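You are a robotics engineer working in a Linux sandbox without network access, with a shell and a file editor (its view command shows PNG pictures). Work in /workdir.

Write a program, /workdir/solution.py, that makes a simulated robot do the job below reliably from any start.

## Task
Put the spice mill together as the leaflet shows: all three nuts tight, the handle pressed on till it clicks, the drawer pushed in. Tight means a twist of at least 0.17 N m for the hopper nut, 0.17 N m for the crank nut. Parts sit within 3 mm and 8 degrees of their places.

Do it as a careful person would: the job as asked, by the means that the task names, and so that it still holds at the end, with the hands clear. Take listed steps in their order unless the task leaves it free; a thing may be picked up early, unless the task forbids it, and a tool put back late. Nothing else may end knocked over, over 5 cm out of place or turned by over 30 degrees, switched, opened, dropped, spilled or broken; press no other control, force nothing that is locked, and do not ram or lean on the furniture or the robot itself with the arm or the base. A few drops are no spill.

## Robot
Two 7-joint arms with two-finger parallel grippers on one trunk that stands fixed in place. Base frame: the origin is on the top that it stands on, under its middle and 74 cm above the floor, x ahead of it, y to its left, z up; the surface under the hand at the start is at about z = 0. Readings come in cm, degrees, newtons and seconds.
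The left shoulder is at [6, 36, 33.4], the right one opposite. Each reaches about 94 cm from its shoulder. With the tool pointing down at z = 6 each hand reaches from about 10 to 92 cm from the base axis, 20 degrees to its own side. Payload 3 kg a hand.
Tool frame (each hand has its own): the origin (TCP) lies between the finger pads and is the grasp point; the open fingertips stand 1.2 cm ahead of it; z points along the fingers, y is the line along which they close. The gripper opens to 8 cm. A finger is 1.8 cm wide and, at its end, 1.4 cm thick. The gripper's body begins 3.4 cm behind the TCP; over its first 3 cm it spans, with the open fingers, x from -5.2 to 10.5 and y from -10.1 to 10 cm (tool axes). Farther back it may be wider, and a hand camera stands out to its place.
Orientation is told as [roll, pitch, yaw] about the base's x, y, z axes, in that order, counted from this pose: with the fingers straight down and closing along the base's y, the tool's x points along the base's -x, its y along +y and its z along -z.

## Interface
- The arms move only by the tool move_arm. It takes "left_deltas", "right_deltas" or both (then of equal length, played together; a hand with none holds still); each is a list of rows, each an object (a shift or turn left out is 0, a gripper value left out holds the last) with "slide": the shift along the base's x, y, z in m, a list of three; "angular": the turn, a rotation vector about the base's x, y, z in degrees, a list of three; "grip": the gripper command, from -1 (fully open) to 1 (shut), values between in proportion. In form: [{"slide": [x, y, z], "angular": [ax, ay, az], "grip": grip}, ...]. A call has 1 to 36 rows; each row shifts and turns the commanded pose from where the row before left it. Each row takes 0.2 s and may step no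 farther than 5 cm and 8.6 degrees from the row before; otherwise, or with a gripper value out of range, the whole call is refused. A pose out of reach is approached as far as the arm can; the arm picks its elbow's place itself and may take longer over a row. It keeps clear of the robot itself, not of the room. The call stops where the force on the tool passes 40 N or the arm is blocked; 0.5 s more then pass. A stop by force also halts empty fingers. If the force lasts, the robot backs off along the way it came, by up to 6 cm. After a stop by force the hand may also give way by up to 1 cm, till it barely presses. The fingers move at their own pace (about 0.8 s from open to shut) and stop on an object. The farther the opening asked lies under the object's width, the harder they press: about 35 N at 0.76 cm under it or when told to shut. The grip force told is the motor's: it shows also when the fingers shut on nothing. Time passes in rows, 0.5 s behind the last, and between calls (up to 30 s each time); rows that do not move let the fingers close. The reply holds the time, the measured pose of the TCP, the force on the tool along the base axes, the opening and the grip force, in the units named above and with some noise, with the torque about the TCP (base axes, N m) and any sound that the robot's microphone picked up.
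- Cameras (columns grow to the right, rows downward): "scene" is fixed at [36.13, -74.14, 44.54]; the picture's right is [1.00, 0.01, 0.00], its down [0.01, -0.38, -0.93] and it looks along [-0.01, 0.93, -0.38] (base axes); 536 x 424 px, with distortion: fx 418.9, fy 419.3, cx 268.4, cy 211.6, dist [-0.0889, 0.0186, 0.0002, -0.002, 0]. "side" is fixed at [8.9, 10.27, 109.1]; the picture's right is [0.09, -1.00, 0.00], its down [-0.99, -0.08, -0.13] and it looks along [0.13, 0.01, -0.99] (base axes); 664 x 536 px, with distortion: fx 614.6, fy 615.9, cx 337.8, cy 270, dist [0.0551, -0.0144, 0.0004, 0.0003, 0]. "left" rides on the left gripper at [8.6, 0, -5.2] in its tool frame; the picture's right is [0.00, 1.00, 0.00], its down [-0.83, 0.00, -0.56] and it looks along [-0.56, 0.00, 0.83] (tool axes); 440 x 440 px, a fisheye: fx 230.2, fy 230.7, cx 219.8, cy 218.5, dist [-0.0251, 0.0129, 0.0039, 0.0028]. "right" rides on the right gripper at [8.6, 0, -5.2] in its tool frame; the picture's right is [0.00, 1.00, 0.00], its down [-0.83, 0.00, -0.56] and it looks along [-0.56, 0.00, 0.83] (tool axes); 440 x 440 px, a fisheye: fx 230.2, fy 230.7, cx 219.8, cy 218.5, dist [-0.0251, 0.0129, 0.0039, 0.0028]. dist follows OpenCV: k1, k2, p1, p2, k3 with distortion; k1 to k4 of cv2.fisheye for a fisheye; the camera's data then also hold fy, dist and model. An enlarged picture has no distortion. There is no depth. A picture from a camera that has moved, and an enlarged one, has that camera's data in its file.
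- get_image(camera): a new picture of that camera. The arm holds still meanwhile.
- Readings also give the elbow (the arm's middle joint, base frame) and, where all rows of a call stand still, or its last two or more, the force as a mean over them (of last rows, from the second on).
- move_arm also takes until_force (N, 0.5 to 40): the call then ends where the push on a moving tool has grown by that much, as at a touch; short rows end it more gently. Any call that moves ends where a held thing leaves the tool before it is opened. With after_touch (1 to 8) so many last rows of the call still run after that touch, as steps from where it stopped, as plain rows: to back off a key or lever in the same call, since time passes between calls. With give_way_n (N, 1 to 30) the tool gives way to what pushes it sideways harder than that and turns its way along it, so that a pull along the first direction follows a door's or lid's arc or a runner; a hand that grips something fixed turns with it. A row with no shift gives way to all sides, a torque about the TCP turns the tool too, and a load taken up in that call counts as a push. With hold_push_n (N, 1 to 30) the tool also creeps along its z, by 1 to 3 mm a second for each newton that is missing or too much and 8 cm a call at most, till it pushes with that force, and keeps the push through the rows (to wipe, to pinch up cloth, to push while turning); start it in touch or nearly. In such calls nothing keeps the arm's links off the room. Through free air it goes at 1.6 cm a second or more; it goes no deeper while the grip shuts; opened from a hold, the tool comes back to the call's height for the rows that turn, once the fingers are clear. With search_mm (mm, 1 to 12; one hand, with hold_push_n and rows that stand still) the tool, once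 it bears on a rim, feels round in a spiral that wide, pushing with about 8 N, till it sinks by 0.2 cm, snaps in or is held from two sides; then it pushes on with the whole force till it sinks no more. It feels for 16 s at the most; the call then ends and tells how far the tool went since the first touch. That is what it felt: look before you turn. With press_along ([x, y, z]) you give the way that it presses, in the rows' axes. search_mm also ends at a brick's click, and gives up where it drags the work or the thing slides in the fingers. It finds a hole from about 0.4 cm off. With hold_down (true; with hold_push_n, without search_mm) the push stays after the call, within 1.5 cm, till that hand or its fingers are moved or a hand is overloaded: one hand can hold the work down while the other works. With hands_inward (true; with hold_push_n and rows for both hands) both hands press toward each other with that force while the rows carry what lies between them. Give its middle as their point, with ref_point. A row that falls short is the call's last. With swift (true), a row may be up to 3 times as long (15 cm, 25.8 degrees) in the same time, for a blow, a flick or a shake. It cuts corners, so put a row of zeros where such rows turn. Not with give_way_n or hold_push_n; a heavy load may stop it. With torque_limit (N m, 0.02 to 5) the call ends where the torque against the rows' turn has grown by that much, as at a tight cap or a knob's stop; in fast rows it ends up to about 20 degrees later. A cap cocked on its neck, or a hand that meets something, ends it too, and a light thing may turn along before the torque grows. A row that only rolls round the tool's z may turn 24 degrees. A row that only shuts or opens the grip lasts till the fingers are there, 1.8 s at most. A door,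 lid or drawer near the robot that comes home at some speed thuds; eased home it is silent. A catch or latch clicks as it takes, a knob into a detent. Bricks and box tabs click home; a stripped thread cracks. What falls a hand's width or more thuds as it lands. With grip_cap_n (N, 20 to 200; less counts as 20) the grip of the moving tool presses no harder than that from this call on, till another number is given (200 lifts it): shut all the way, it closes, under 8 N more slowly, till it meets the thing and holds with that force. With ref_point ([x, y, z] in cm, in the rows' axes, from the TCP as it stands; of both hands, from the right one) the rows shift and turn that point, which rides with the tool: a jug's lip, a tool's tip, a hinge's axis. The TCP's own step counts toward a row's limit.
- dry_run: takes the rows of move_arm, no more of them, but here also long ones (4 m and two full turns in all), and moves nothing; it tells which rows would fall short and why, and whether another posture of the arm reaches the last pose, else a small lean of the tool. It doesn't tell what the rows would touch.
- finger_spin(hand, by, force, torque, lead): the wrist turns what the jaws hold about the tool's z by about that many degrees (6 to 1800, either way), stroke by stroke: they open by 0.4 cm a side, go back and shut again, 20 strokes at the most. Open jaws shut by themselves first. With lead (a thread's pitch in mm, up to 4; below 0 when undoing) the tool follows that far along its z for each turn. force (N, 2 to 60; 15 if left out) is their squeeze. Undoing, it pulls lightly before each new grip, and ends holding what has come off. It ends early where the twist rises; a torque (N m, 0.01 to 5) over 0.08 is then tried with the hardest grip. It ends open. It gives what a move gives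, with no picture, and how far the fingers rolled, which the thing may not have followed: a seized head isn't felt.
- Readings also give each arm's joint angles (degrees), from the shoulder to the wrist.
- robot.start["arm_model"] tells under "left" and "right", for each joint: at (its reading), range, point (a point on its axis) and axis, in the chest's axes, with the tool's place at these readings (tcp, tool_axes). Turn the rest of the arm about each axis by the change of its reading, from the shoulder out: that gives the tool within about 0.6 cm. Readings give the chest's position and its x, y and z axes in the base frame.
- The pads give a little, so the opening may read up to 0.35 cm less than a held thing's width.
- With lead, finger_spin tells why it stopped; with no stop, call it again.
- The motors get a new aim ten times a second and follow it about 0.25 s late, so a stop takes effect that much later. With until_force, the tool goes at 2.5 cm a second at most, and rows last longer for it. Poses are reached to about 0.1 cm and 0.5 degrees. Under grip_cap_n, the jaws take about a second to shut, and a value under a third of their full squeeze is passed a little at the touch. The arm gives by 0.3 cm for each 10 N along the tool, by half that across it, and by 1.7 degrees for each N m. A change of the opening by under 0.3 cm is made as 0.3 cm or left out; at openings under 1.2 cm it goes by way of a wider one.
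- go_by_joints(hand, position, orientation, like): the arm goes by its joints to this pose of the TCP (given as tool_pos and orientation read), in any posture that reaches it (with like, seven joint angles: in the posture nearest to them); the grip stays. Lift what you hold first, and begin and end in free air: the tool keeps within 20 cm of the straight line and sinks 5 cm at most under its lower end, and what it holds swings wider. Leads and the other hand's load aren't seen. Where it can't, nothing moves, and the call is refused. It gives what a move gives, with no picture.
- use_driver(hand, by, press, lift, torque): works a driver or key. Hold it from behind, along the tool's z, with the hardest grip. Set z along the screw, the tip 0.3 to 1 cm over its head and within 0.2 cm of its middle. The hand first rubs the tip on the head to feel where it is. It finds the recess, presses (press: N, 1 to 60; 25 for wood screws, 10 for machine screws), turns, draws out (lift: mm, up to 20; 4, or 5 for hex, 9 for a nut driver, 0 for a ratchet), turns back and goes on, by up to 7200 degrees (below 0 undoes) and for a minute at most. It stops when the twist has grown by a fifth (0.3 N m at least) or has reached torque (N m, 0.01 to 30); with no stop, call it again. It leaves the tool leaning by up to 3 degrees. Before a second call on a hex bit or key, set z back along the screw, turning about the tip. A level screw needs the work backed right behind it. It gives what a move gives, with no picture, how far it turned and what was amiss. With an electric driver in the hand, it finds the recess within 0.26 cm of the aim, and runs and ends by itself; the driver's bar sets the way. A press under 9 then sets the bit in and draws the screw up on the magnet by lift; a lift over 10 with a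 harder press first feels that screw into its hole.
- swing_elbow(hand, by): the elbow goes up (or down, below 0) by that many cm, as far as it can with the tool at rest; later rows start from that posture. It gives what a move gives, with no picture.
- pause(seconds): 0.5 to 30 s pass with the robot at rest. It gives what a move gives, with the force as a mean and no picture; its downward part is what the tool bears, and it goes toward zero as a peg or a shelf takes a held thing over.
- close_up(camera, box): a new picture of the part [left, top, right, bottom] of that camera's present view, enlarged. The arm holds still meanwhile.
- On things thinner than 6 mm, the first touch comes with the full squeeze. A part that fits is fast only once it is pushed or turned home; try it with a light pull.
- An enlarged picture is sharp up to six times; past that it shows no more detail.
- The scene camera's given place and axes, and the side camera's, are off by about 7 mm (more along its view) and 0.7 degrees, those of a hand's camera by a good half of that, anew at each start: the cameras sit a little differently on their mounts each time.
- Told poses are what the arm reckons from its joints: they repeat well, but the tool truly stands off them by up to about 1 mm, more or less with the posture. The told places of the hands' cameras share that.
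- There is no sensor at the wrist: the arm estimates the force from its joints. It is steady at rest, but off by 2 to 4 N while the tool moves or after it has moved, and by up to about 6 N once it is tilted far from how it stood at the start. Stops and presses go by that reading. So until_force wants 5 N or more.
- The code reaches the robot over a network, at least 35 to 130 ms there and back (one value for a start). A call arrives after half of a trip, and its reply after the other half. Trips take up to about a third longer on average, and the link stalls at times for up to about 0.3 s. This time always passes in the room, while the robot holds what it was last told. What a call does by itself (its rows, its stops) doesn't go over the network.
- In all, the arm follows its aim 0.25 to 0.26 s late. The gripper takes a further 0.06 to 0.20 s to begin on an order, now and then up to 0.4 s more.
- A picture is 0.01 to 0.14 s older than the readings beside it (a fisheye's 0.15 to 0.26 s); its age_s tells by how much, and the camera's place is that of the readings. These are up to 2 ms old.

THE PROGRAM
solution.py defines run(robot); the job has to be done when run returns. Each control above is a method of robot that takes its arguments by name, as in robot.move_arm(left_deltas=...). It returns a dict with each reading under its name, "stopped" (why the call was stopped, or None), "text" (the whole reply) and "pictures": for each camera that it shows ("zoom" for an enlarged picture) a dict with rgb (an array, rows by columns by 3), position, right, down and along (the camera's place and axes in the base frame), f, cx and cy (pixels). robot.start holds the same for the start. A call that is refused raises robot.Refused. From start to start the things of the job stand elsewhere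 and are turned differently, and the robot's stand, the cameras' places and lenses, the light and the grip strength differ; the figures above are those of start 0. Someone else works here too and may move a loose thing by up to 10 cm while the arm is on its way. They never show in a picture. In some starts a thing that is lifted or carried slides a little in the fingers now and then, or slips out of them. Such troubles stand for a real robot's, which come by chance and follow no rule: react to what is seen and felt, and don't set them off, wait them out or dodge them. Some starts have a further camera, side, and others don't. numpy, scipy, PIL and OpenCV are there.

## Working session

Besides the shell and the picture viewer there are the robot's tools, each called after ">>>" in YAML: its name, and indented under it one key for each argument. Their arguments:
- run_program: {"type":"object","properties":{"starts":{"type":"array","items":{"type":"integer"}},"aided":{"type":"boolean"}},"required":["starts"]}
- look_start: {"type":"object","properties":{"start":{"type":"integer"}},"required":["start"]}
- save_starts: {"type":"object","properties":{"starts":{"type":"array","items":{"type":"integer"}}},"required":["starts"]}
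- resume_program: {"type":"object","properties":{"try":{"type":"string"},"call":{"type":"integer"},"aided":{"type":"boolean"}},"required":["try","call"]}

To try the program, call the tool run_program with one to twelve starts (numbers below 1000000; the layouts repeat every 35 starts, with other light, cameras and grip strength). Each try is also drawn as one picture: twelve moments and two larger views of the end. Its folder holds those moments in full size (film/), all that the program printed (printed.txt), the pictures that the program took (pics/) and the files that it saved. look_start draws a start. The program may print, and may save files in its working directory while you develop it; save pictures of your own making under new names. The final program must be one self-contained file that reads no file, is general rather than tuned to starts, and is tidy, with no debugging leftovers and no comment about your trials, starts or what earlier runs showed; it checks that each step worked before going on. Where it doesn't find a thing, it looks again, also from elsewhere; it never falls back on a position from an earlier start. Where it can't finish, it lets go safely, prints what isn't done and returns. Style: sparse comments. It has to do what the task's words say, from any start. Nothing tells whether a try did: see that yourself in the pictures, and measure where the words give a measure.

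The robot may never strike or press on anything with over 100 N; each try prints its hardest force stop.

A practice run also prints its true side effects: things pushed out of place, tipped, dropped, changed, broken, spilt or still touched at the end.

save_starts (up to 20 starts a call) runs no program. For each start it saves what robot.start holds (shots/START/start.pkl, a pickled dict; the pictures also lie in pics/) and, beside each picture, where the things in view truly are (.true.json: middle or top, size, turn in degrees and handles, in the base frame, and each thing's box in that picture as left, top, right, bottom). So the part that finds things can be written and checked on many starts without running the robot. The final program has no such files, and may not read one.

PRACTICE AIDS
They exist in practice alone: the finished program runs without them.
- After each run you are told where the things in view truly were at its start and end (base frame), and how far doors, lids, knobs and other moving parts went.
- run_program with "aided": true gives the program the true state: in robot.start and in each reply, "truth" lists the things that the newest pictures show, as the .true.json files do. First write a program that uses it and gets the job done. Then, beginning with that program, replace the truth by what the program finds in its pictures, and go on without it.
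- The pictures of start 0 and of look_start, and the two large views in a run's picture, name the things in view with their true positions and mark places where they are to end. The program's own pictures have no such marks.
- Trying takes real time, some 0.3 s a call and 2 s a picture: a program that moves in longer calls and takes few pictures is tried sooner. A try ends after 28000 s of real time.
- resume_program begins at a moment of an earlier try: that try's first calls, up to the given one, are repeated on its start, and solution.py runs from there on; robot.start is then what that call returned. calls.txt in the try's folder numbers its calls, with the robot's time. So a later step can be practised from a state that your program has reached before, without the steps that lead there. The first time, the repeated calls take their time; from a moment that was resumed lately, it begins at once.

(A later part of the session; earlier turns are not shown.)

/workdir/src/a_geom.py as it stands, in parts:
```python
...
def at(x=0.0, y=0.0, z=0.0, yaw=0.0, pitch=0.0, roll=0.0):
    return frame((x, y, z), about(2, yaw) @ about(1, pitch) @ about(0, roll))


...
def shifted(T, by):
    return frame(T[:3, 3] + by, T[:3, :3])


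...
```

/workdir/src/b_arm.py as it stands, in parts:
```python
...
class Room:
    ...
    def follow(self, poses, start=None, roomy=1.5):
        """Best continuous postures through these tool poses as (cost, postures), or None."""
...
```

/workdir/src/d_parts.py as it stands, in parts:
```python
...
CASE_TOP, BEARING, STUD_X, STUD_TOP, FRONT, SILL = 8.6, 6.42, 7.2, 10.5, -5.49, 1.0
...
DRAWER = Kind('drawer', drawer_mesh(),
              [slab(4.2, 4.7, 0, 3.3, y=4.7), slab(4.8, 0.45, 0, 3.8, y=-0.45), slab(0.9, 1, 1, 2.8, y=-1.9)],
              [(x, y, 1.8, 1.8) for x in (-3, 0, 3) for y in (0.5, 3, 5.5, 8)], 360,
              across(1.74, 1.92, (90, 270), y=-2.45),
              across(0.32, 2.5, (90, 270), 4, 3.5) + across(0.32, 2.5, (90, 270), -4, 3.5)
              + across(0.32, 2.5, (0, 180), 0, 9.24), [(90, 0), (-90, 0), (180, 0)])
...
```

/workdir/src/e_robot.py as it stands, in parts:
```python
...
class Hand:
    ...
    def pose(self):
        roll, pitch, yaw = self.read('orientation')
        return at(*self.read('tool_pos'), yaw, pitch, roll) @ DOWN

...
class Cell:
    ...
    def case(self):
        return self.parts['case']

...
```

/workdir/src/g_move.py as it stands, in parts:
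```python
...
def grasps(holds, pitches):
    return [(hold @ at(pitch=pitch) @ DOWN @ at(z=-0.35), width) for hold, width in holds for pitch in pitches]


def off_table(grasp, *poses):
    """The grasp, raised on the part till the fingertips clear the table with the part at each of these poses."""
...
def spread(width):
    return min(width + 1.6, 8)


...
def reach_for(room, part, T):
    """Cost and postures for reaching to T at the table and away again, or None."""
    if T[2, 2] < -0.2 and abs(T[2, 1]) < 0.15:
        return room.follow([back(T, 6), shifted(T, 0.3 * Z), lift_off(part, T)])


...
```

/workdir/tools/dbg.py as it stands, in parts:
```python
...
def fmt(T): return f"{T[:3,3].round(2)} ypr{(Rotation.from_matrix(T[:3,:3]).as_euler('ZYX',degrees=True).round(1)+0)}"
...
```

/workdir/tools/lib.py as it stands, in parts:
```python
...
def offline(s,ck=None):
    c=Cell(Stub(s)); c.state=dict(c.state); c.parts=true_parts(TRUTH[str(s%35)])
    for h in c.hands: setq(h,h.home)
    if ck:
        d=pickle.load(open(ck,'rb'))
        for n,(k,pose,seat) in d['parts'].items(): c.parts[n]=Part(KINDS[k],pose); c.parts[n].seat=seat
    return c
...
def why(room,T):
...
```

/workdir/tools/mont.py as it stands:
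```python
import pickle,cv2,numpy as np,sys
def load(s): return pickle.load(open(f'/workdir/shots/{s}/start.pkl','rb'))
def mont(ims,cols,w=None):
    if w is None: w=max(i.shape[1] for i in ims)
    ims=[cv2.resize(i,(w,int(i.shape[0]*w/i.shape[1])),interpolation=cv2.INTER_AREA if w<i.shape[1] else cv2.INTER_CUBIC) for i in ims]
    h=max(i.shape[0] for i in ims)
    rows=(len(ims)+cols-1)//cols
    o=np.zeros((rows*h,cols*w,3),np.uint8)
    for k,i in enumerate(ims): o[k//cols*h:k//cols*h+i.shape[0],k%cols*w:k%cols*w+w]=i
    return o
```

```bash
cd /workdir && cat tools/dbg.py tools/x_0.py tools/x_2.py tools/lib.py tools/build.py
```

```text
# ---- debugging (not in the final build)
import pickle, time, warnings
warnings.filterwarnings('ignore',message='Gimbal')
np.set_printoptions(suppress=True,linewidth=200)
DBG=dict(n=0,cell=None,save=True)
def fmt(T): return f"{T[:3,3].round(2)} ypr{(Rotation.from_matrix(T[:3,:3]).as_euler('ZYX',degrees=True).round(1)+0)}"
def log(*a):
    c=DBG['cell']; print(f"[{c.state['time_s'] if c else 0:.0f}s #{getattr(c,'ncalls',0)}]",*a,file=open('log.txt','a'))
def overlay(v,items,screens=(),scale=1.0):
    g=np.clip(np.log(.5)/np.log(np.clip(np.median(v.rgb)/255,.05,.9)),.55,1.2)
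    im=cv2.resize((255*(v.rgb[:,:,::-1]/255.)**g).astype(np.uint8),None,fx=scale,fy=scale,interpolation=cv2.INTER_CUBIC)
    for (mesh,T),col in zip(items,itertools.cycle([(255,255,0),(255,0,255),(0,255,0)])):
        p,_=traced(v,mesh,T,screens,130)
        for u in (v.project(apply(T,p))+.5)*scale-.5: cv2.circle(im,tuple((u*16).round().astype(int)),12,col,-1,cv2.LINE_AA,4)
    return im
def dbg(name,v,items=(),screens=(),**more):
    if not DBG['save']: return
    DBG['n']+=1; name=f"d{DBG['n']:03d}_{name.replace(' ','_')}"
    cv2.imwrite(name+'.png',overlay(v,items,screens))
    d=dict(rgb=v.rgb,told=v.told,mount=v.mount,focal=v.focal,centre=v.centre,lens=v.lens,dist=v.dist,poses=[T for _,T in items],**more)
    pickle.dump(d,open(name+'.pkl','wb'))
def mkview(d,mount=None):
    T=d['told']; return View(dict(rgb=d['rgb'],position=T[:3,3],right=T[:3,0],down=T[:3,1],along=T[:3,2],f=d['focal'][0],fy=d['focal'][1],cx=d['centre'][0],cy=d['centre'][1],model=d.get('lens'),dist=d.get('dist')),d.get('mount',np.eye(4)) if mount is None else mount)
def brief(r,h):
    t=[l for l in r['text'].splitlines() if not l.startswith(('left_','right_','chest','time_s','stops so far')) and 'joints allow' not in l]
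    return f"pos{r[h+'_tool_pos']} o{r[h+'_orientation']} F{r[h+'_force']} M{r[h+'_moment']} w{r[h+'_width']} g{r[h+'_grip_force']}"
TRUE={'spice mill case':(CASE,at()),'mill hopper':(HOPPER,at()),'burr spindle':(SPINDLE,at(z=.8)),'spindle holder':(HOLDER,at()),'burr ring':(RING,at()),'spindle collar':(COLLAR,at()),'hopper nut':(NUT,at()),'crank nut':(CAP,at()),'crank handle':(HANDLE,at(-1.75,0,1.4,pitch=94)),'mill crank':(CRANK,at(-3.58)),'mill drawer':(DRAWER,at(0,-3.25)),'mill leaflet':(LEAFLET,at(0,-9.6))}
def true_parts(things):
    P={}
    for t in things:
        k,o=TRUE[t['name']]; n=k.name if k.name not in P else k.name+' 2'
        P[n]=Part(k,at(*t['centre'][:2],0,t['yaw'])@o)
    if 'holder' not in P and 'spindle' in P: P['holder']=Part(HOLDER,P['spindle'].pose@at(z=-.8))
    return P
def dbg_call(cell,control,arguments,reply):
    DBG['cell']=cell; cell.ncalls=getattr(cell,'ncalls',0)+1
    if 'left_tool_pos' in reply:
        t=[l for l in reply['text'].splitlines() if not l.startswith(('left_','right_','chest','time_s','stops so far')) and 'joints allow' not in l]
        if t: log(control,'says',t)
    if 'truth' in reply: DBG['truth']=reply['truth']['things'] if isinstance(reply['truth'],dict) else reply['truth']
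def tlog(c,*names):
    """true places in the case frame (aided runs)"""
    c.call('get_image',camera='scene'); th=DBG.get('truth',[])
    cs=[t for t in th if t['name']=='spice mill case']
    for t in th:
        if any(n in t['name'] for n in names) and (t['centre'][2]>3 or DBG.get('low')):
            rel=apply(inv(at(*cs[0]['centre'][:2],0,cs[0]['yaw'])),t['centre']).round(2) if cs else None
            log('  TRUE',t['name'],t['centre'],'rel',rel,'yaw',t['yaw'],wrap(t['yaw']-cs[0]['yaw']) if cs else None,'tilt',t['tilt'],t['foot_top_z'],{k:v for k,v in t.items() if k not in('name','centre','size','yaw','tilt','foot_top_z','box')})
KINDS={k.name:k for k in (CASE,HOLDER,SPINDLE,RING,HOPPER,NUT,COLLAR,CRANK,CAP,HANDLE,DRAWER,LEAFLET)}
def checkpoint(c,name):
    c.call('pause',seconds=.5)
    st=c.robot.start
    d=dict(model=c.model,lenses={n:dict(rgb=np.zeros((2,2,3),np.uint8),size=v.size,told=v.told,focal=v.focal,centre=v.centre,lens=v.lens,dist=v.dist) for n,v in c.lenses.items()},
           parts={n:(p.kind.name,p.pose,p.seat) for n,p in c.parts.items()},ncalls=c.ncalls,
           hands=[(h.mount,h.home,next((n for n,p in c.parts.items() if p is h.held),None),h.grasp) for h in c.hands])
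    pickle.dump(d,open(f'ck_{name}.pkl','wb')); log('CHECKPOINT',name)
def make_cell(robot):
    if RESUME is None:
        c=Cell(robot); c.model={k:robot.start[k] for k in('arm_model','chest position')}; return c
    import base64; d=pickle.loads(base64.b64decode(RESUME))
    robot.start.update(d['model']); robot.start['pictures']={}
    c=Cell(robot); c.model=d['model']; c.ncalls=d['ncalls']
    for n,l in d['lenses'].items(): c.lenses[n]=mkview(l); c.lenses[n].size=l['size']
    for n,(k,pose,seat) in d['parts'].items(): c.parts[n]=Part(KINDS[k],pose); c.parts[n].seat=seat
    for h,(h.mount,h.home,held,h.grasp) in zip(c.hands,d['hands']): h.held=c.parts.get(held)
    return c
RESUME=None
def B(h,tag=''): log(tag,brief(h.cell.state,h.name))
def snap(h,tag,pts,m=3,items=()):
    v=h.zoom(pts,m); dbg(tag,v,items,tool=h.pose,w=h.width)
def spindle_look(h,c):
    sp=c.parts['spindle']; v=h.zoom(apply(sp.pose,[(0,0,8),(0,0,10.8)]),1.0); sc=screens_for(h,sp)
    s,T=refine([v],SPINDLE.mesh,sp.pose,(.02,.02,.1,3,3,10),.3,sc,pivot=(0,0,.6)); dbg('lean',v,[(SPINDLE.mesh,T)],sc,tool=h.pose)
    log('spindle',round(s,2),fmt(inv(c.parts['case'].pose)@T),'tip',apply(inv(c.parts['case'].pose)@T,(0,0,10.8)).round(2))
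def run(robot):
    c=make_cell(robot); L,R=c.hands; P=c.parts; p=P['drawer']; seat=at(0,FRONT,SILL); out=-c.case.pose[:3,1]
    m=fetch(c,p,Fitting([seat],(20,30,45),lambda T:[shifted(T,11*out+3*Z),shifted(T,10.2*out),T])); h=m.hand; DBG['low']=1
    tlog(c,'drawer')
    line_up(h,seat,10.2*out+.15*Z); tlog(c,'drawer'); checkpoint(c,'dover')
    for d in (8,5,2,.5,-.3):
        h.line(shifted(seat_pose(h,seat),d*out+.1*Z),.3,until_force=8); B(h,f'{d}'); tlog(c,'drawer','case')
    inspect(h); leave(m); tlog(c,'drawer','case'); sight(h,p)
import sys,glob,pickle,json,os
sys.path.insert(0,'/workdir/tools')
import build
exec(compile(build.source(False),'src','exec'))
from mont import mont
TRUTH=json.load(open('/workdir/truth_all.json'))
def loadd(pat): return [pickle.load(open(f,'rb')) for f in sorted(glob.glob(pat))]
def show(ims,cols=4,w=440,name='m'): cv2.imwrite(f'/workdir/v/{name}.png',mont([cv2.resize(i,(w,w*i.shape[0]//i.shape[1])) for i in ims],cols,w))
class Stub:
    class Refused(Exception): pass
    def __init__(self,s): self.start=pickle.load(open(f'/workdir/shots/{s%35}/start.pkl','rb'))
def offline(s,ck=None):
    c=Cell(Stub(s)); c.state=dict(c.state); c.parts=true_parts(TRUTH[str(s%35)])
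    for h in c.hands: setq(h,h.home)
    if ck:
        d=pickle.load(open(ck,'rb'))
        for n,(k,pose,seat) in d['parts'].items(): c.parts[n]=Part(KINDS[k],pose); c.parts[n].seat=seat
    return c
def setq(h,q):
    T=h.arm.tool(q); s=h.cell.state; s[h.name+'_joint angles']=list(q); s[h.name+'_tool_pos']=list(T[:3,3])
    s[h.name+'_orientation']=list(Rotation.from_matrix((T@DOWN)[:3,:3]).as_euler('xyz',degrees=True))
def why(room,T):
    qs=room.arm.postures(T,6.)
    if not len(qs): return 'noIK'
    g=room.clearance(qs); q=qs[g.argmax()]
    if g.max()>0: return f'ok{g.max():.1f}'
    c,r=room.arm.spheres(q,room.extra); c=c[0]; owner=np.r_[OWNER,[7]*len(room.extra)]; out=[]
    for i,b in enumerate(room.blocks):
        d=block_distance(b,c)-r-np.where(owner<6,1.5,0); k=d.argmin()
        if d[k]<0: out.append(f'blk{b[1].round(1)}:link{owner[k]}#{k}:{d[k]:.1f}')
    for b in room.stand:
        d=np.where(owner>=3,block_distance(b,c)-r-.3,9); k=d.argmin()
        if d[k]<0: out.append(f'stand{b[1].round(1)}:link{owner[k]}:{d[k]:.1f}')
    return f'{g.max():.1f} '+' '.join(out)
import sys,glob,re
final='--final' in sys.argv
extra=[a for a in sys.argv[1:] if a.endswith('.py')]
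ck=[a for a in sys.argv[1:] if a.endswith('.pkl')]
def source(final=False,extra=()):
    s=''.join(open(f).read() for f in sorted(glob.glob('/workdir/src/*.py')))
    if final: s=''.join(l for l in s.splitlines(True) if not l.rstrip().endswith('#D'))
    else: s+=open('/workdir/tools/dbg.py').read()+''.join(open(f).read() for f in extra)
    return s.rstrip()+'\n'
if __name__=='__main__':
    s=source(final,extra)
    if ck:
        import base64,pickle; b=open(ck[0],'rb').read(); s=s.replace('RESUME=None','RESUME='+repr(base64.b64encode(b))); print('resume at call',pickle.loads(b)['ncalls'])
    compile(s,'solution.py','exec'); open('/workdir/solution.py','w').write(s); print(len(s.splitlines()),'lines')
```

View /workdir/start0/pics/000_scene.png

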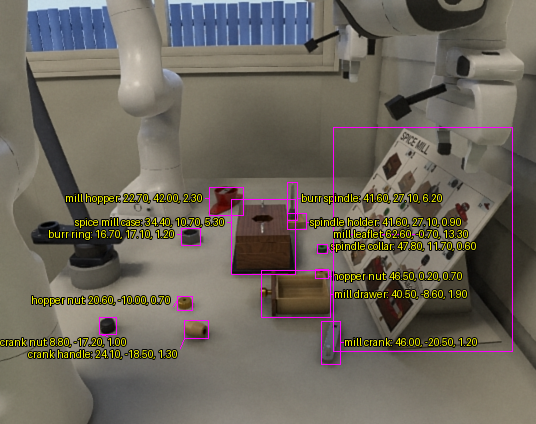

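```bash
cd /workdir && sed -i 's/Fitting(\[seat\],(20,30,45)/Fitting([seat],(-20,-30,45)/' tools/x_2.py && python3 tools/build.py tools/x_0.py tools/x_2.py runs/025_start18/ck_handle.pkl; cat tools/x_1.py; ls runs/025_start18 | head -50; python3 -c "
import json
T=json.load(open('truth_all.json'))
for t in T['18']: print(t)"
```

```text
resume at call 486
1460 lines
def B(h,tag=''): log(tag,brief(h.cell.state,h.name))
def snap(h,tag,pts,m=3,items=()):
    v=h.zoom(pts,m); dbg(tag,v,items,tool=h.pose,w=h.width)
def drop_in(c,part,grasps,opened,high,near,short=0.0,seats=None,force=8):
    seats=seats or turned(SEATS[part.kind],part.kind.period)
    t=time.time()
    h,G,seat,q1,q2=choose(c,part,grasps,opened,seats,lambda T:[shifted(T,high*Z),shifted(T,(short+.4)*Z)])
    log('plan took',round(time.time()-t,1))
    take(h,part,G,opened,q1)
    h.travel(q2,shifted(seat_pose(h,seat),high*Z))
    sight(h,c.parts['case']); inspect(h)
    h.settle(shifted(seat_pose(h,seat),near*Z))
    sight(h,c.parts['case'],.4); inspect(h)
    h.settle(shifted(seat_pose(h,seat),near*Z)); B(h,'aligned')
    h.line(shifted(seat_pose(h,seat),short*Z),.15,until_force=force); B(h,'lowered')
    log('left to go',(h.pose[:3,3]-seat_pose(h,seat)[:3,3]).round(2))
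    inspect(h)
    return h,seat
def spindle_look(h,c):
    sp=c.parts['spindle']; v=h.zoom(apply(sp.pose,[(0,0,3),(0,0,10.8)]),1.5); sc=screens_for(h,sp)
    s,T=refine([v],SPINDLE.mesh,sp.pose,(.02,.02,.1,3,3,10),.5,sc,pivot=(0,0,.6)); dbg('lean',v,[(SPINDLE.mesh,T)],sc,tool=h.pose)
    log('spindle',round(s,2),fmt(inv(c.parts['case'].pose)@T),'tip',apply(inv(c.parts['case'].pose)@T,(0,0,10.8)).round(2))
def run(robot):
    c=make_cell(robot)
    th=robot.start['truth']; th=th['things'] if isinstance(th,dict) else th
    c.parts=P=true_parts(th); log(list(P))
    for h in c.hands: park(h)
    for h in c.hands[::-1]: calibrate(h)
    checkpoint(c,'cal')
    h,seat=drop_in(c,P['spindle'],grasp_at(z=8),3,5,1.5,-.1)
    let_go(h,2.5,seat); h.line(back(h.pose,7)); spindle_look(h,c); tlog(c,'spindle','case')
    checkpoint(c,'spindle')
    h,seat=drop_in(c,P['burr ring'],grasp_at(z=2.0,yaws=range(30,390,60),pitch=45),5.6,10.5,2.3,1.2)
    let_go(h,5.2,seat); h.line(shifted(back(h.pose,5),4*Z)); spindle_look(h,c); sight(h,P['burr ring']); tlog(c,'burr','case')
    checkpoint(c,'ring')
    h,seat=drop_in(c,P['hopper'],grasp_at(z=4.65,yaws=(0,180)),2.5,9,3.7,-.1)
    let_go(h,2.4,seat); h.line(back(h.pose,7)); spindle_look(h,c); sight(h,P['hopper']); tlog(c,'burr','case','mill hopper')
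    checkpoint(c,'hopper')
calls.txt
ck_handle.pkl
ck_hover.pkl
ck_turned.pkl
d001_sight_case.pkl
d001_sight_case.png
d002_crank.pkl
d002_crank.png
d003_crank.pkl
d003_crank.png
d004_sight_handle.pkl
d004_sight_handle.png
d005_held_handle.pkl
d005_held_handle.png
d006_crank.pkl
d006_crank.png
d007_over.pkl
d007_over.png
d008_sight_case.pkl
d008_sight_case.png
d009_held_handle.pkl
d009_held_handle.png
d010_sight_case.pkl
d010_sight_case.png
d011_held_handle.pkl
d011_held_handle.png
d012_held_handle.pkl
d012_held_handle.png
d013_held_handle.pkl
d013_held_handle.png
film
film.png
log.txt
pics
printed.txt
solution.py
{'name': 'burr ring', 'centre': [47.6, 14.1, 1.2], 'size': [4.2, 4.8, 2.4], 'yaw': 113.0, 'tilt': 0, 'foot_top_z': [0.0, 2.4]}
{'name': 'burr spindle', 'centre': [36.2, 16.2, 6.2], 'size': [2.6, 2.6, 10.8], 'yaw': -88.0, 'tilt': 0, 'foot_top_z': [0.8, 11.6]}
{'name': 'crank handle', 'centre': [24.0, -21.3, 1.3], 'size': [2.6, 2.6, 3.5], 'yaw': 124.0, 'tilt': 94, 'foot_top_z': [-0.1, 2.7]}
{'name': 'crank nut', 'centre': [18.0, -42.0, 1.0], 'size': [2.5, 2.5, 2.0], 'yaw': 37.0, 'tilt': 0, 'foot_top_z': [0.0, 2.0]}
{'name': 'hopper nut', 'centre': [32.8, -19.4, 0.7], 'size': [2.5, 2.5, 1.3], 'yaw': 101.0, 'tilt': 0, 'foot_top_z': [0.0, 1.3]}
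{'name': 'hopper nut', 'centre': [22.7, -27.3, 0.7], 'size': [2.5, 2.5, 1.3], 'yaw': 83.0, 'tilt': 0, 'foot_top_z': [0.0, 1.3]}
{'name': 'mill crank', 'centre': [28.8, -35.9, 1.2], 'size': [9.2, 1.8, 2.4], 'yaw': 15.0, 'tilt': 0, 'foot_top_z': [0.0, 2.4]}
{'name': 'mill drawer', 'centre': [43.9, -23.3, 1.9], 'size': [9.6, 12.3, 3.8], 'yaw': 21.0, 'tilt': 0, 'foot_top_z': [0.0, 3.9]}
{'name': 'mill hopper', 'centre': [19.0, 20.9, 2.3], 'size': [17.4, 7.2, 4.5], 'yaw': 60.0, 'tilt': 0, 'foot_top_z': [0.0, 4.5]}
{'name': 'mill leaflet', 'centre': [63.5, 0.1, 13.3], 'size': [42.0, 19.3, 26.5], 'yaw': -93.0, 'tilt': 0, 'foot_top_z': [0.0, 26.5]}
{'name': 'spice mill case', 'centre': [39.4, -2.6, 5.3], 'size': [19.0, 13.2, 10.5], 'yaw': -96.0, 'tilt': 0, 'foot_top_z': [0.0, 10.5]}
{'name': 'spindle collar', 'centre': [44.1, 26.8, 0.6], 'size': [2.4, 2.4, 1.1], 'yaw': 174.0, 'tilt': 0, 'foot_top_z': [0.0, 1.1]}
{'name': 'spindle holder', 'centre': [36.2, 16.2, 0.9], 'size': [6.0, 6.0, 1.8], 'yaw': -88.0, 'tilt': 0, 'foot_top_z': [0.0, 1.8]}
```

>>> resume_program:
  try: "025_start18"
  call: 486
  aided: true

```text
start 18: the program crashed; ended at 696 s after 0 calls; force stops 0; side effects: none; picture: runs/027_start18/film.png
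truly, at the start (base frame, cm): spice mill case middle [39.4, -2.6, 5.3], turned -96.0 degrees; burr spindle middle [36.2, 16.2, 6.2], turned -88.0 degrees; burr ring middle [47.6, 14.1, 1.2], turned 113.0 degrees; mill hopper middle [19.0, 20.9, 2.3], turned 60.0 degrees; spindle collar middle [44.1, 26.8, 0.6], turned 174.0 degrees; mill crank middle [28.8, -35.9, 1.2], turned 15.0 degrees; mill drawer middle [43.9, -23.3, 1.9], turned 21.0 degrees; hopper nut middle [32.8, -19.4, 0.7], turned 101.0 degrees; hopper nut middle [22.7, -27.3, 0.7], turned 83.0 degrees; crank nut middle [18.0, -42.0, 1.0], turned 37.0 degrees; crank handle middle [24.0, -21.3, 1.3], turned 124.0 degrees; mill leaflet middle [63.5, 0.1, 13.3], turned -93.0 degrees; spindle holder middle [36.2, 16.2, 0.9], turned -88.0 degrees
truly, at the end (base frame, cm): spice mill case middle [39.4, -2.7, 5.3], turned -97.0 degrees; burr ring middle [39.4, -2.7, 8.2], turned 23.0 degrees; mill hopper middle [39.4, -2.7, 10.9], turned 84.0 degrees; spindle collar middle [39.4, -2.8, 13.7], turned 133.0 degrees; mill crank middle [39.0, -6.4, 15.5], turned -96.0 degrees; mill drawer middle [43.9, -23.3, 1.9], turned 21.0 degrees; hopper nut middle [38.5, -9.8, 9.7], turned 101.0 degrees; hopper nut middle [22.7, -27.3, 0.7], turned 83.0 degrees; crank nut middle [39.4, -2.8, 16.1], turned 148.0 degrees; crank handle middle [38.6, -10.0, 16.8], turned -122.0 degrees; mill leaflet middle [63.5, 0.1, 13.3], turned -93.0 degrees; spindle holder middle [36.1, 16.2, 0.9], turned -88.0 degrees
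Traceback (most recent call last):
  File "solution.py", line 1455, in run
    m=fetch(c,p,Fitting([seat],(-20,-30,45),lambda T:[shifted(T,11*out+3*Z),shifted(T,10.2*out),T])); h=m.hand; DBG['low']=1
  File "solution.py", line 1153, in fetch
    raise Failed(f'no way to bring the {part.kind.name} to its place')
<run_path>.Failed: no way to bring the drawer to its place
```

```bash
cd /workdir/tools && cat > t_b.py <<'E'
from lib import *
c=offline(18,'/workdir/runs/025_start18/ck_handle.pkl'); p=c.parts['drawer']; seat=at(0,FRONT,SILL); out=-c.case.pose[:3,1]
print(fmt(c.case.pose),fmt(p.pose),out)
for h in c.hands:
  for pitch in (-40,-30,-20,-10,30,45,60):
    for g,w in grasps(DRAWER.holds,(pitch,)):
        room=h.room(spread(w),(p,),alone=True)
        T=c.case.pose@seat@g; P=p.pose@off_table(g,p.pose)
        print(h.name,pitch,(g[:3,2]).round(2),'| seat',why(room,T),'| out',why(room,shifted(T,10.2*out)),'| hi',why(room,shifted(T,11*out+3*Z)),'| pick',why(room,P), bool(room.follow([shifted(T,11*out+3*Z),shifted(T,10.2*out),T])), bool(reach_for(room,p,P)))
E
OMP_NUM_THREADS=1 python3 t_b.py
```

```text
[39.38 -2.72 -0.05] ypr[-95.9   0.    0. ] [ 45.06 -26.33   0.  ] ypr[21.  0.  0.] [-0.99461333  0.10365487  0.00000047]
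left -40 [ 0.    0.64 -0.77] | seat -0.0  | out -5.8 stand[11.   3.2  2.2]:link6:-1.6 stand[ 2.5  2.5 40. ]:link3:-5.8 | hi -0.9 stand[11.   3.2  2.2]:link6:-0.9 | pick noIK False False
left -40 [-0.   -0.64 -0.77] | seat -4.9 blk[2.4 2.4 1.2]:link6#25:-2.9 blk[1.3 1.3 1. ]:link6#25:-1.6 blk[0.5 0.5 4.5]:link6#19:-4.2 blk[0.4 0.4 0.9]:link6#19:-3.9 blk[1.3 1.3 1.8]:link6#21:-1.2 blk[1.2 1.2 1. ]:link6#19:-3.8 blk[1.2 1.2 0.6]:link6#27:-2.2 blk[4.6 0.9 0.4]:link6#19:-4.4 blk[0.4 0.4 1.2]:link6#21:-1.8 blk[8.7 1.9 0.2]:link6#27:-2.7 blk[5.5 2.8 0.2]:link6#26:-3.0 blk[3.6 3.6 2.2]:link6#19:-4.2 blk[9.5 6.6 0.5]:link6#41:-1.0 blk[8.7 5.5 4.3]:link6#40:-4.3 blk[0.3 0.3 1.2]:link6#27:-1.3 blk[0.3 0.3 1.2]:link6#22:-1.3 blk[1.2 1.2 0.6]:link6#19:-4.9 | out -0.9 blk[1.2 1.2 1. ]:link6#18:-0.6 blk[9.5 6.6 0.5]:link6#41:-0.9 blk[8.7 5.5 4.3]:link6#41:-0.6 blk[0.3 0.3 1.2]:link4#16:-0.6 | hi ok0.2 | pick -1.3 blk[1.3 1.3 1.8]:link6#17:-1.3 blk[4.6 0.9 0.4]:link4#16:-0.4 blk[8.7 5.5 4.3]:link4#16:-1.1 False False
left -30 [ 0.    0.5  -0.87] | seat ok1.3 | out -3.4 stand[11.   3.2  2.2]:link4:-2.6 stand[ 2.5  2.5 40. ]:link4:-3.4 | hi -2.0 stand[ 2.5  2.5 40. ]:link3:-2.0 | pick noIK False False
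left -30 [-0.   -0.5  -0.87] | seat -5.2 blk[2.4 2.4 1.2]:link6#40:-2.3 blk[1.3 1.3 1. ]:link6#40:-1.8 blk[0.5 0.5 4.5]:link6#19:-4.1 blk[0.4 0.4 0.9]:link6#19:-4.6 blk[1.3 1.3 1.8]:link6#21:-2.4 blk[1.2 1.2 1. ]:link6#19:-5.2 blk[1.2 1.2 0.6]:link6#27:-1.0 blk[4.6 0.9 0.4]:link6#19:-4.8 blk[0.4 0.4 1.2]:link6#21:-2.1 blk[8.7 1.9 0.2]:link6#23:-1.3 blk[5.5 2.8 0.2]:link6#24:-1.9 blk[3.6 3.6 2.2]:link6#25:-3.1 blk[8.7 5.5 4.3]:link6#41:-4.2 blk[0.3 0.3 1.2]:link6#27:-0.0 blk[0.3 0.3 1.2]:link6#22:-0.0 blk[1.2 1.2 0.6]:link6#19:-3.9 | out -0.6 blk[8.7 5.5 4.3]:link6#41:-0.6 | hi ok0.2 | pick -2.9 blk[1.3 1.3 1.8]:link4#16:-2.8 blk[1.2 1.2 0.6]:link4#16:-0.3 blk[4.6 0.9 0.4]:link4#16:-2.9 blk[0.4 0.4 1.2]:link4#16:-1.9 False False
left -20 [ 0.    0.34 -0.94] | seat ok1.1 | out ok1.5 | hi -1.1 stand[11.   3.2  2.2]:link6:-1.1 | pick noIK False False
left -20 [-0.   -0.34 -0.94] | seat -4.6 blk[2.4 2.4 1.2]:link6#40:-1.8 blk[1.3 1.3 1. ]:link6#40:-1.0 blk[0.5 0.5 4.5]:link6#40:-1.9 blk[0.4 0.4 0.9]:link6#19:-2.3 blk[1.3 1.3 1.8]:link6#21:-1.2 blk[1.2 1.2 1. ]:link6#19:-3.2 blk[4.6 0.9 0.4]:link6#19:-2.5 blk[0.4 0.4 1.2]:link6#21:-0.3 blk[8.7 1.9 0.2]:link6#40:-1.6 blk[5.5 2.8 0.2]:link6#40:-1.6 blk[3.6 3.6 2.2]:link6#40:-2.1 blk[8.7 5.5 4.3]:link6#41:-4.6 blk[1.2 1.2 0.6]:link6#19:-2.1 | out -0.2 blk[8.7 5.5 4.3]:link6#41:-0.2 | hi ok0.6 | pick -3.3 blk[1.3 1.3 1.8]:link4#14:-3.3 blk[4.6 0.9 0.4]:link4#14:-1.7 blk[0.4 0.4 1.2]:link4#14:-2.0 False False
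left -10 [ 0.    0.17 -0.98] | seat -0.2 blk[3.6 3.6 2.2]:link6#39:-0.2 | out ok0.7 | hi -0.4 stand[11.   3.2  2.2]:link6:-0.4 | pick noIK False False
left -10 [-0.   -0.17 -0.98] | seat -3.4 blk[2.4 2.4 1.2]:link6#41:-2.1 blk[1.3 1.3 1. ]:link6#41:-1.0 blk[0.5 0.5 4.5]:link6#40:-1.1 blk[1.2 1.2 1. ]:link6#19:-0.8 blk[4.6 0.9 0.4]:link6#19:-0.1 blk[8.7 1.9 0.2]:link6#41:-1.1 blk[5.5 2.8 0.2]:link6#41:-1.2 blk[3.6 3.6 2.2]:link6#40:-3.4 blk[8.7 5.5 4.3]:link6#41:-2.8 | out ok0.4 | hi ok1.9 | pick -0.1 blk[1.3 1.3 1.8]:link4#15:-0.1 False True
left 30 [-0.   -0.5  -0.87] | seat -5.2 blk[2.4 2.4 1.2]:link6#39:-3.5 blk[1.3 1.3 1. ]:link6#39:-2.9 blk[0.5 0.5 4.5]:link6#19:-4.1 blk[0.4 0.4 0.9]:link6#19:-4.6 blk[1.3 1.3 1.8]:link6#20:-2.4 blk[1.2 1.2 1. ]:link6#19:-5.2 blk[1.2 1.2 0.6]:link6#22:-1.0 blk[4.6 0.9 0.4]:link6#19:-4.8 blk[0.4 0.4 1.2]:link6#20:-2.1 blk[8.7 1.9 0.2]:link6#39:-1.8 blk[5.5 2.8 0.2]:link6#24:-1.9 blk[3.6 3.6 2.2]:link6#24:-3.1 blk[8.7 5.5 4.3]:link6#39:-3.0 blk[0.3 0.3 1.2]:link6#22:-0.0 blk[0.3 0.3 1.2]:link6#27:-0.0 blk[1.2 1.2 0.6]:link6#19:-3.9 | out ok2.6 | hi ok4.4 | pick -2.9 blk[1.3 1.3 1.8]:link4#16:-2.8 blk[1.2 1.2 0.6]:link4#16:-0.3 blk[4.6 0.9 0.4]:link4#16:-2.9 blk[0.4 0.4 1.2]:link4#16:-1.9 False False
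left 30 [ 0.    0.5  -0.87] | seat -1.9 blk[3.6 3.6 2.2]:link6#41:-1.9 | out ok0.7 | hi ok1.6 | pick noIK False False
left 45 [-0.   -0.71 -0.71] | seat -5.0 blk[2.4 2.4 1.2]:link6#24:-3.4 blk[1.3 1.3 1. ]:link6#24:-2.2 blk[0.5 0.5 4.5]:link6#19:-3.3 blk[0.4 0.4 0.9]:link6#19:-2.7 blk[1.3 1.3 1.8]:link6#20:-0.4 blk[1.2 1.2 1. ]:link6#19:-2.7 blk[1.2 1.2 0.6]:link6#22:-2.7 blk[4.6 0.9 0.4]:link6#19:-3.2 blk[0.4 0.4 1.2]:link6#20:-0.9 blk[8.7 1.9 0.2]:link6#24:-3.4 blk[5.5 2.8 0.2]:link6#24:-3.5 blk[3.6 3.6 2.2]:link6#19:-5.0 blk[8.7 5.5 4.3]:link6#39:-5.0 blk[0.3 0.3 1.2]:link6#22:-1.8 blk[0.3 0.3 1.2]:link6#27:-1.8 blk[1.2 1.2 0.6]:link6#19:-4.0 | out -2.0 blk[0.5 0.5 4.5]:link6#18:-0.6 blk[0.4 0.4 0.9]:link6#18:-1.0 blk[1.2 1.2 1. ]:link6#18:-2.0 blk[4.6 0.9 0.4]:link6#18:-1.2 blk[8.7 1.9 0.2]:link4#16:-0.4 blk[3.6 3.6 2.2]:link6#18:-1.3 blk[0.3 0.3 1.2]:link4#16:-1.2 blk[1.2 1.2 0.6]:link6#18:-1.0 | hi -0.4 blk[1.2 1.2 1. ]:link6#18:-0.4 | pick -3.4 blk[1.3 1.3 1.8]:link6#17:-3.4 blk[4.6 0.9 0.4]:link6#17:-0.4 blk[0.4 0.4 1.2]:link6#17:-1.5 False False
left 45 [ 0.    0.71 -0.71] | seat ok0.6 | out -2.6 stand[11.   3.2  2.2]:link6:-2.6 stand[ 2.5  2.5 40. ]:link6:-1.2 | hi -2.1 stand[11.   3.2  2.2]:link6:-2.1 stand[ 2.5  2.5 40. ]:link6:-1.0 | pick noIK False False
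left 60 [-0.   -0.87 -0.5 ] | seat -6.2 blk[2.4 2.4 1.2]:link6#25:-3.7 blk[1.3 1.3 1. ]:link6#24:-3.1 blk[0.5 0.5 4.5]:link6#24:-2.3 blk[1.3 1.3 1.8]:link4#13:-0.7 blk[1.2 1.2 1. ]:link4#14:-0.8 blk[1.2 1.2 0.6]:link6#22:-1.5 blk[8.7 1.9 0.2]:link6#20:-2.3 blk[5.5 2.8 0.2]:link6#19:-3.0 blk[3.6 3.6 2.2]:link6#19:-4.1 blk[8.7 5.5 4.3]:link6#39:-6.2 blk[0.3 0.3 1.2]:link6#22:-2.6 blk[0.3 0.3 1.2]:link6#27:-2.6 blk[1.2 1.2 0.6]:link6#19:-0.5 | out -5.4 blk[2.4 2.4 1.2]:link6#19:-1.6 blk[1.3 1.3 1. ]:link6#18:-0.7 blk[0.5 0.5 4.5]:link6#18:-4.3 blk[0.4 0.4 0.9]:link6#18:-3.1 blk[1.2 1.2 1. ]:link6#17:-2.9 blk[4.6 0.9 0.4]:link6#18:-3.3 blk[8.7 1.9 0.2]:link4#16:-4.9 blk[5.5 2.8 0.2]:link4#16:-2.1 blk[3.6 3.6 2.2]:link6#18:-5.4 blk[8.7 5.5 4.3]:link4#16:-4.5 blk[0.3 0.3 1.2]:link4#16:-3.8 blk[1.2 1.2 0.6]:link6#18:-4.6 | hi -4.3 blk[0.5 0.5 4.5]:link6#18:-3.1 blk[0.4 0.4 0.9]:link6#18:-3.4 blk[1.2 1.2 1. ]:link6#18:-4.3 blk[4.6 0.9 0.4]:link6#18:-3.8 blk[3.6 3.6 2.2]:link6#18:-2.4 blk[8.7 5.5 4.3]:link6#19:-0.4 blk[0.3 0.3 1.2]:link4#16:-0.2 blk[1.2 1.2 0.6]:link6#18:-3.3 | pick -5.0 blk[1.3 1.3 1.8]:link6#17:-4.3 blk[1.2 1.2 1. ]:link6#17:-0.3 blk[1.2 1.2 0.6]:link6#18:-2.7 blk[4.6 0.9 0.4]:link6#17:-5.0 blk[0.4 0.4 1.2]:link6#17:-4.0 blk[8.7 1.9 0.2]:link6#18:-2.1 blk[3.6 3.6 2.2]:link6#17:-2.3 blk[8.7 5.5 4.3]:link6#18:-1.6 blk[0.3 0.3 1.2]:link6#18:-1.9 blk[1.2 1.2 0.6]:link6#17:-0.3 False False
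left 60 [ 0.    0.87 -0.5 ] | seat -2.9 stand[11.   3.2  2.2]:link6:-2.9 | out -6.1 stand[5.8 5.8 5. ]:link6:-2.6 stand[11.   3.2  2.2]:link6:-6.1 stand[ 2.5  2.5 40. ]:link6:-6.0 | hi -5.8 stand[5.8 5.8 5. ]:link6:-1.4 stand[11.   3.2  2.2]:link6:-5.6 stand[ 2.5  2.5 40. ]:link6:-5.8 | pick noIK False False
right -40 [ 0.    0.64 -0.77] | seat -1.6 stand[ 2.5  2.5 40. ]:link3:-1.6 | out -7.3 stand[5.8 5.8 5. ]:link4:-3.4 stand[11.   3.2  2.2]:link4:-6.9 stand[ 2.5  2.5 40. ]:link4:-7.3 | hi -7.3 stand[11.   3.2  2.2]:link6:-0.9 stand[ 2.5  2.5 40. ]:link3:-7.3 | pick -1.0  False False
right -40 [-0.   -0.64 -0.77] | seat -4.9 blk[2.4 2.4 1.2]:link6#25:-2.9 blk[1.3 1.3 1. ]:link6#25:-1.6 blk[0.5 0.5 4.5]:link6#19:-4.2 blk[0.4 0.4 0.9]:link6#19:-3.9 blk[1.3 1.3 1.8]:link4#14:-3.3 blk[1.2 1.2 1. ]:link6#19:-3.8 blk[1.2 1.2 0.6]:link6#27:-2.2 blk[4.6 0.9 0.4]:link6#19:-4.4 blk[0.4 0.4 1.2]:link6#21:-1.8 blk[8.7 1.9 0.2]:link6#27:-2.7 blk[5.5 2.8 0.2]:link6#23:-3.0 blk[3.6 3.6 2.2]:link6#19:-4.2 blk[9.5 6.6 0.5]:link6#41:-1.0 blk[8.7 5.5 4.3]:link6#40:-4.3 blk[0.3 0.3 1.2]:link6#27:-1.3 blk[0.3 0.3 1.2]:link6#22:-1.3 blk[1.2 1.2 0.6]:link6#19:-4.9 | out -0.9 blk[1.3 1.3 1.8]:link4#13:-0.9 blk[1.2 1.2 1. ]:link6#18:-0.6 blk[9.5 6.6 0.5]:link6#41:-0.9 blk[8.7 5.5 4.3]:link6#41:-0.6 | hi ok0.2 | pick -1.3 blk[1.3 1.3 1.8]:link6#17:-1.3 False False
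right -30 [ 0.    0.5  -0.87] | seat ok1.3 | out -2.2 stand[11.   3.2  2.2]:link4:-2.2 stand[ 2.5  2.5 40. ]:link4:-1.4 | hi -1.1 stand[ 2.5  2.5 40. ]:link4:-1.1 | pick ok1.0 False True
right -30 [-0.   -0.5  -0.87] | seat -5.2 blk[2.4 2.4 1.2]:link6#40:-2.3 blk[1.3 1.3 1. ]:link6#40:-1.8 blk[0.5 0.5 4.5]:link6#19:-4.1 blk[0.4 0.4 0.9]:link6#19:-4.6 blk[1.3 1.3 1.8]:link6#21:-2.4 blk[1.2 1.2 1. ]:link6#19:-5.2 blk[1.2 1.2 0.6]:link6#27:-1.0 blk[4.6 0.9 0.4]:link6#19:-4.8 blk[0.4 0.4 1.2]:link6#21:-2.1 blk[8.7 1.9 0.2]:link6#22:-1.3 blk[5.5 2.8 0.2]:link6#23:-1.9 blk[3.6 3.6 2.2]:link6#24:-3.1 blk[8.7 5.5 4.3]:link6#41:-4.2 blk[0.3 0.3 1.2]:link6#27:-0.0 blk[0.3 0.3 1.2]:link6#22:-0.0 blk[1.2 1.2 0.6]:link6#19:-3.9 | out -0.6 blk[8.7 5.5 4.3]:link6#41:-0.6 | hi ok0.2 | pick ok1.0 False True
right -20 [ 0.    0.34 -0.94] | seat ok1.1 | out ok1.5 | hi -1.1 stand[11.   3.2  2.2]:link6:-1.1 | pick ok2.9 False True
right -20 [-0.   -0.34 -0.94] | seat -4.6 blk[2.4 2.4 1.2]:link6#40:-1.8 blk[1.3 1.3 1. ]:link6#40:-1.0 blk[0.5 0.5 4.5]:link6#40:-1.9 blk[0.4 0.4 0.9]:link6#19:-2.3 blk[1.3 1.3 1.8]:link6#21:-1.2 blk[1.2 1.2 1. ]:link6#19:-3.2 blk[4.6 0.9 0.4]:link6#19:-2.5 blk[0.4 0.4 1.2]:link6#21:-0.3 blk[8.7 1.9 0.2]:link6#40:-1.6 blk[5.5 2.8 0.2]:link6#40:-1.6 blk[3.6 3.6 2.2]:link6#40:-2.1 blk[8.7 5.5 4.3]:link6#41:-4.6 blk[1.2 1.2 0.6]:link6#19:-2.1 | out -0.2 blk[8.7 5.5 4.3]:link6#41:-0.2 | hi ok0.6 | pick ok2.2 False True
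right -10 [ 0.    0.17 -0.98] | seat -0.2 blk[1.3 1.3 1.8]:link4#13:-0.1 blk[3.6 3.6 2.2]:link6#39:-0.2 | out ok0.7 | hi -0.4 stand[11.   3.2  2.2]:link6:-0.4 | pick ok3.9 False True
right -10 [-0.   -0.17 -0.98] | seat -3.4 blk[2.4 2.4 1.2]:link6#41:-2.1 blk[1.3 1.3 1. ]:link6#41:-1.0 blk[0.5 0.5 4.5]:link6#40:-1.1 blk[1.2 1.2 1. ]:link6#19:-0.8 blk[4.6 0.9 0.4]:link6#19:-0.1 blk[8.7 1.9 0.2]:link6#41:-1.1 blk[5.5 2.8 0.2]:link6#41:-1.2 blk[3.6 3.6 2.2]:link6#40:-3.4 blk[8.7 5.5 4.3]:link6#41:-2.8 | out ok0.4 | hi ok1.9 | pick ok2.7 False True
right 30 [-0.   -0.5  -0.87] | seat -5.2 blk[2.4 2.4 1.2]:link6#39:-3.5 blk[1.3 1.3 1. ]:link6#39:-2.9 blk[0.5 0.5 4.5]:link6#19:-4.1 blk[0.4 0.4 0.9]:link6#19:-4.6 blk[1.3 1.3 1.8]:link4#14:-3.7 blk[1.2 1.2 1. ]:link6#19:-5.2 blk[1.2 1.2 0.6]:link6#22:-1.0 blk[4.6 0.9 0.4]:link6#19:-4.8 blk[0.4 0.4 1.2]:link6#20:-2.1 blk[8.7 1.9 0.2]:link6#39:-1.8 blk[5.5 2.8 0.2]:link6#24:-1.9 blk[3.6 3.6 2.2]:link6#25:-3.1 blk[8.7 5.5 4.3]:link6#39:-3.0 blk[0.3 0.3 1.2]:link6#22:-0.0 blk[0.3 0.3 1.2]:link6#27:-0.0 blk[1.2 1.2 0.6]:link6#19:-3.9 | out ok2.6 | hi ok4.4 | pick ok1.8 False True
right 30 [ 0.    0.5  -0.87] | seat -1.9 blk[3.6 3.6 2.2]:link6#41:-1.9 | out ok0.7 | hi ok1.6 | pick ok4.5 False True
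right 45 [-0.   -0.71 -0.71] | seat -5.0 blk[2.4 2.4 1.2]:link6#25:-3.4 blk[1.3 1.3 1. ]:link6#25:-2.2 blk[0.5 0.5 4.5]:link6#19:-3.3 blk[0.4 0.4 0.9]:link6#19:-2.7 blk[1.3 1.3 1.8]:link4#13:-1.2 blk[1.2 1.2 1. ]:link6#19:-2.7 blk[1.2 1.2 0.6]:link6#22:-2.7 blk[4.6 0.9 0.4]:link6#19:-3.2 blk[0.4 0.4 1.2]:link6#20:-0.9 blk[8.7 1.9 0.2]:link6#24:-3.4 blk[5.5 2.8 0.2]:link6#24:-3.5 blk[3.6 3.6 2.2]:link6#19:-5.0 blk[8.7 5.5 4.3]:link6#39:-5.0 blk[0.3 0.3 1.2]:link6#22:-1.8 blk[0.3 0.3 1.2]:link6#27:-1.8 blk[1.2 1.2 0.6]:link6#19:-4.0 | out -2.0 blk[0.5 0.5 4.5]:link6#18:-0.6 blk[0.4 0.4 0.9]:link6#18:-1.0 blk[1.2 1.2 1. ]:link6#18:-2.0 blk[4.6 0.9 0.4]:link6#18:-1.2 blk[3.6 3.6 2.2]:link6#18:-1.3 blk[1.2 1.2 0.6]:link6#18:-1.0 | hi -0.4 blk[1.2 1.2 1. ]:link6#18:-0.4 | pick -3.4 blk[150.  50.  75.]:link3#6:-1.7 blk[1.3 1.3 1.8]:link6#17:-3.4 blk[4.6 0.9 0.4]:link6#17:-0.4 blk[0.4 0.4 1.2]:link6#17:-1.5 False False
right 45 [ 0.    0.71 -0.71] | seat ok0.6 | out -2.6 stand[11.   3.2  2.2]:link6:-2.6 stand[ 2.5  2.5 40. ]:link6:-1.2 | hi -2.1 stand[11.   3.2  2.2]:link6:-2.1 stand[ 2.5  2.5 40. ]:link6:-1.0 | pick ok2.6 False True
right 60 [-0.   -0.87 -0.5 ] | seat -6.2 blk[2.4 2.4 1.2]:link6#24:-3.7 blk[1.3 1.3 1. ]:link6#24:-3.1 blk[0.5 0.5 4.5]:link6#24:-2.3 blk[1.3 1.3 1.8]:link4#16:-1.6 blk[1.2 1.2 0.6]:link6#22:-1.5 blk[8.7 1.9 0.2]:link6#21:-2.3 blk[5.5 2.8 0.2]:link6#19:-3.0 blk[3.6 3.6 2.2]:link6#19:-4.1 blk[8.7 5.5 4.3]:link6#39:-6.2 blk[0.3 0.3 1.2]:link6#22:-2.6 blk[0.3 0.3 1.2]:link6#27:-2.6 blk[1.2 1.2 0.6]:link6#19:-0.5 | out -5.4 blk[2.4 2.4 1.2]:link6#19:-1.6 blk[1.3 1.3 1. ]:link6#18:-0.7 blk[0.5 0.5 4.5]:link6#18:-4.3 blk[0.4 0.4 0.9]:link6#18:-3.1 blk[1.3 1.3 1.8]:link4#13:-3.2 blk[1.2 1.2 1. ]:link6#17:-2.9 blk[4.6 0.9 0.4]:link6#18:-3.3 blk[0.4 0.4 1.2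]:link4#13:-1.3 blk[8.7 1.9 0.2]:link6#18:-1.4 blk[5.5 2.8 0.2]:link6#19:-1.9 blk[3.6 3.6 2.2]:link6#18:-5.4 blk[8.7 5.5 4.3]:link6#19:-3.5 blk[1.2 1.2 0.6]:link6#18:-4.6 | hi -4.3 blk[0.5 0.5 4.5]:link6#18:-3.1 blk[0.4 0.4 0.9]:link6#18:-3.4 blk[1.3 1.3 1.8]:link4#13:-1.2 blk[1.2 1.2 1. ]:link6#18:-4.3 blk[4.6 0.9 0.4]:link6#18:-3.8 blk[3.6 3.6 2.2]:link6#18:-2.4 blk[8.7 5.5 4.3]:link6#19:-0.4 blk[1.2 1.2 0.6]:link6#18:-3.3 | pick -5.0 blk[1.3 1.3 1.8]:link6#17:-4.3 blk[1.2 1.2 1. ]:link6#17:-0.3 blk[1.2 1.2 0.6]:link6#18:-2.7 blk[4.6 0.9 0.4]:link6#17:-5.0 blk[0.4 0.4 1.2]:link6#17:-4.0 blk[8.7 1.9 0.2]:link6#18:-2.1 blk[3.6 3.6 2.2]:link6#17:-2.3 blk[8.7 5.5 4.3]:link6#18:-1.6 blk[0.3 0.3 1.2]:link6#18:-1.9 blk[1.2 1.2 0.6]:link6#17:-0.3 False False
right 60 [ 0.    0.87 -0.5 ] | seat -2.9 stand[11.   3.2  2.2]:link6:-2.9 | out -6.1 stand[5.8 5.8 5. ]:link6:-2.6 stand[11.   3.2  2.2]:link6:-6.1 stand[ 2.5  2.5 40. ]:link6:-6.0 | hi -5.8 stand[5.8 5.8 5. ]:link6:-1.4 stand[11.   3.2  2.2]:link6:-5.6 stand[ 2.5  2.5 40. ]:link6:-5.8 | pick ok0.4 False True
```

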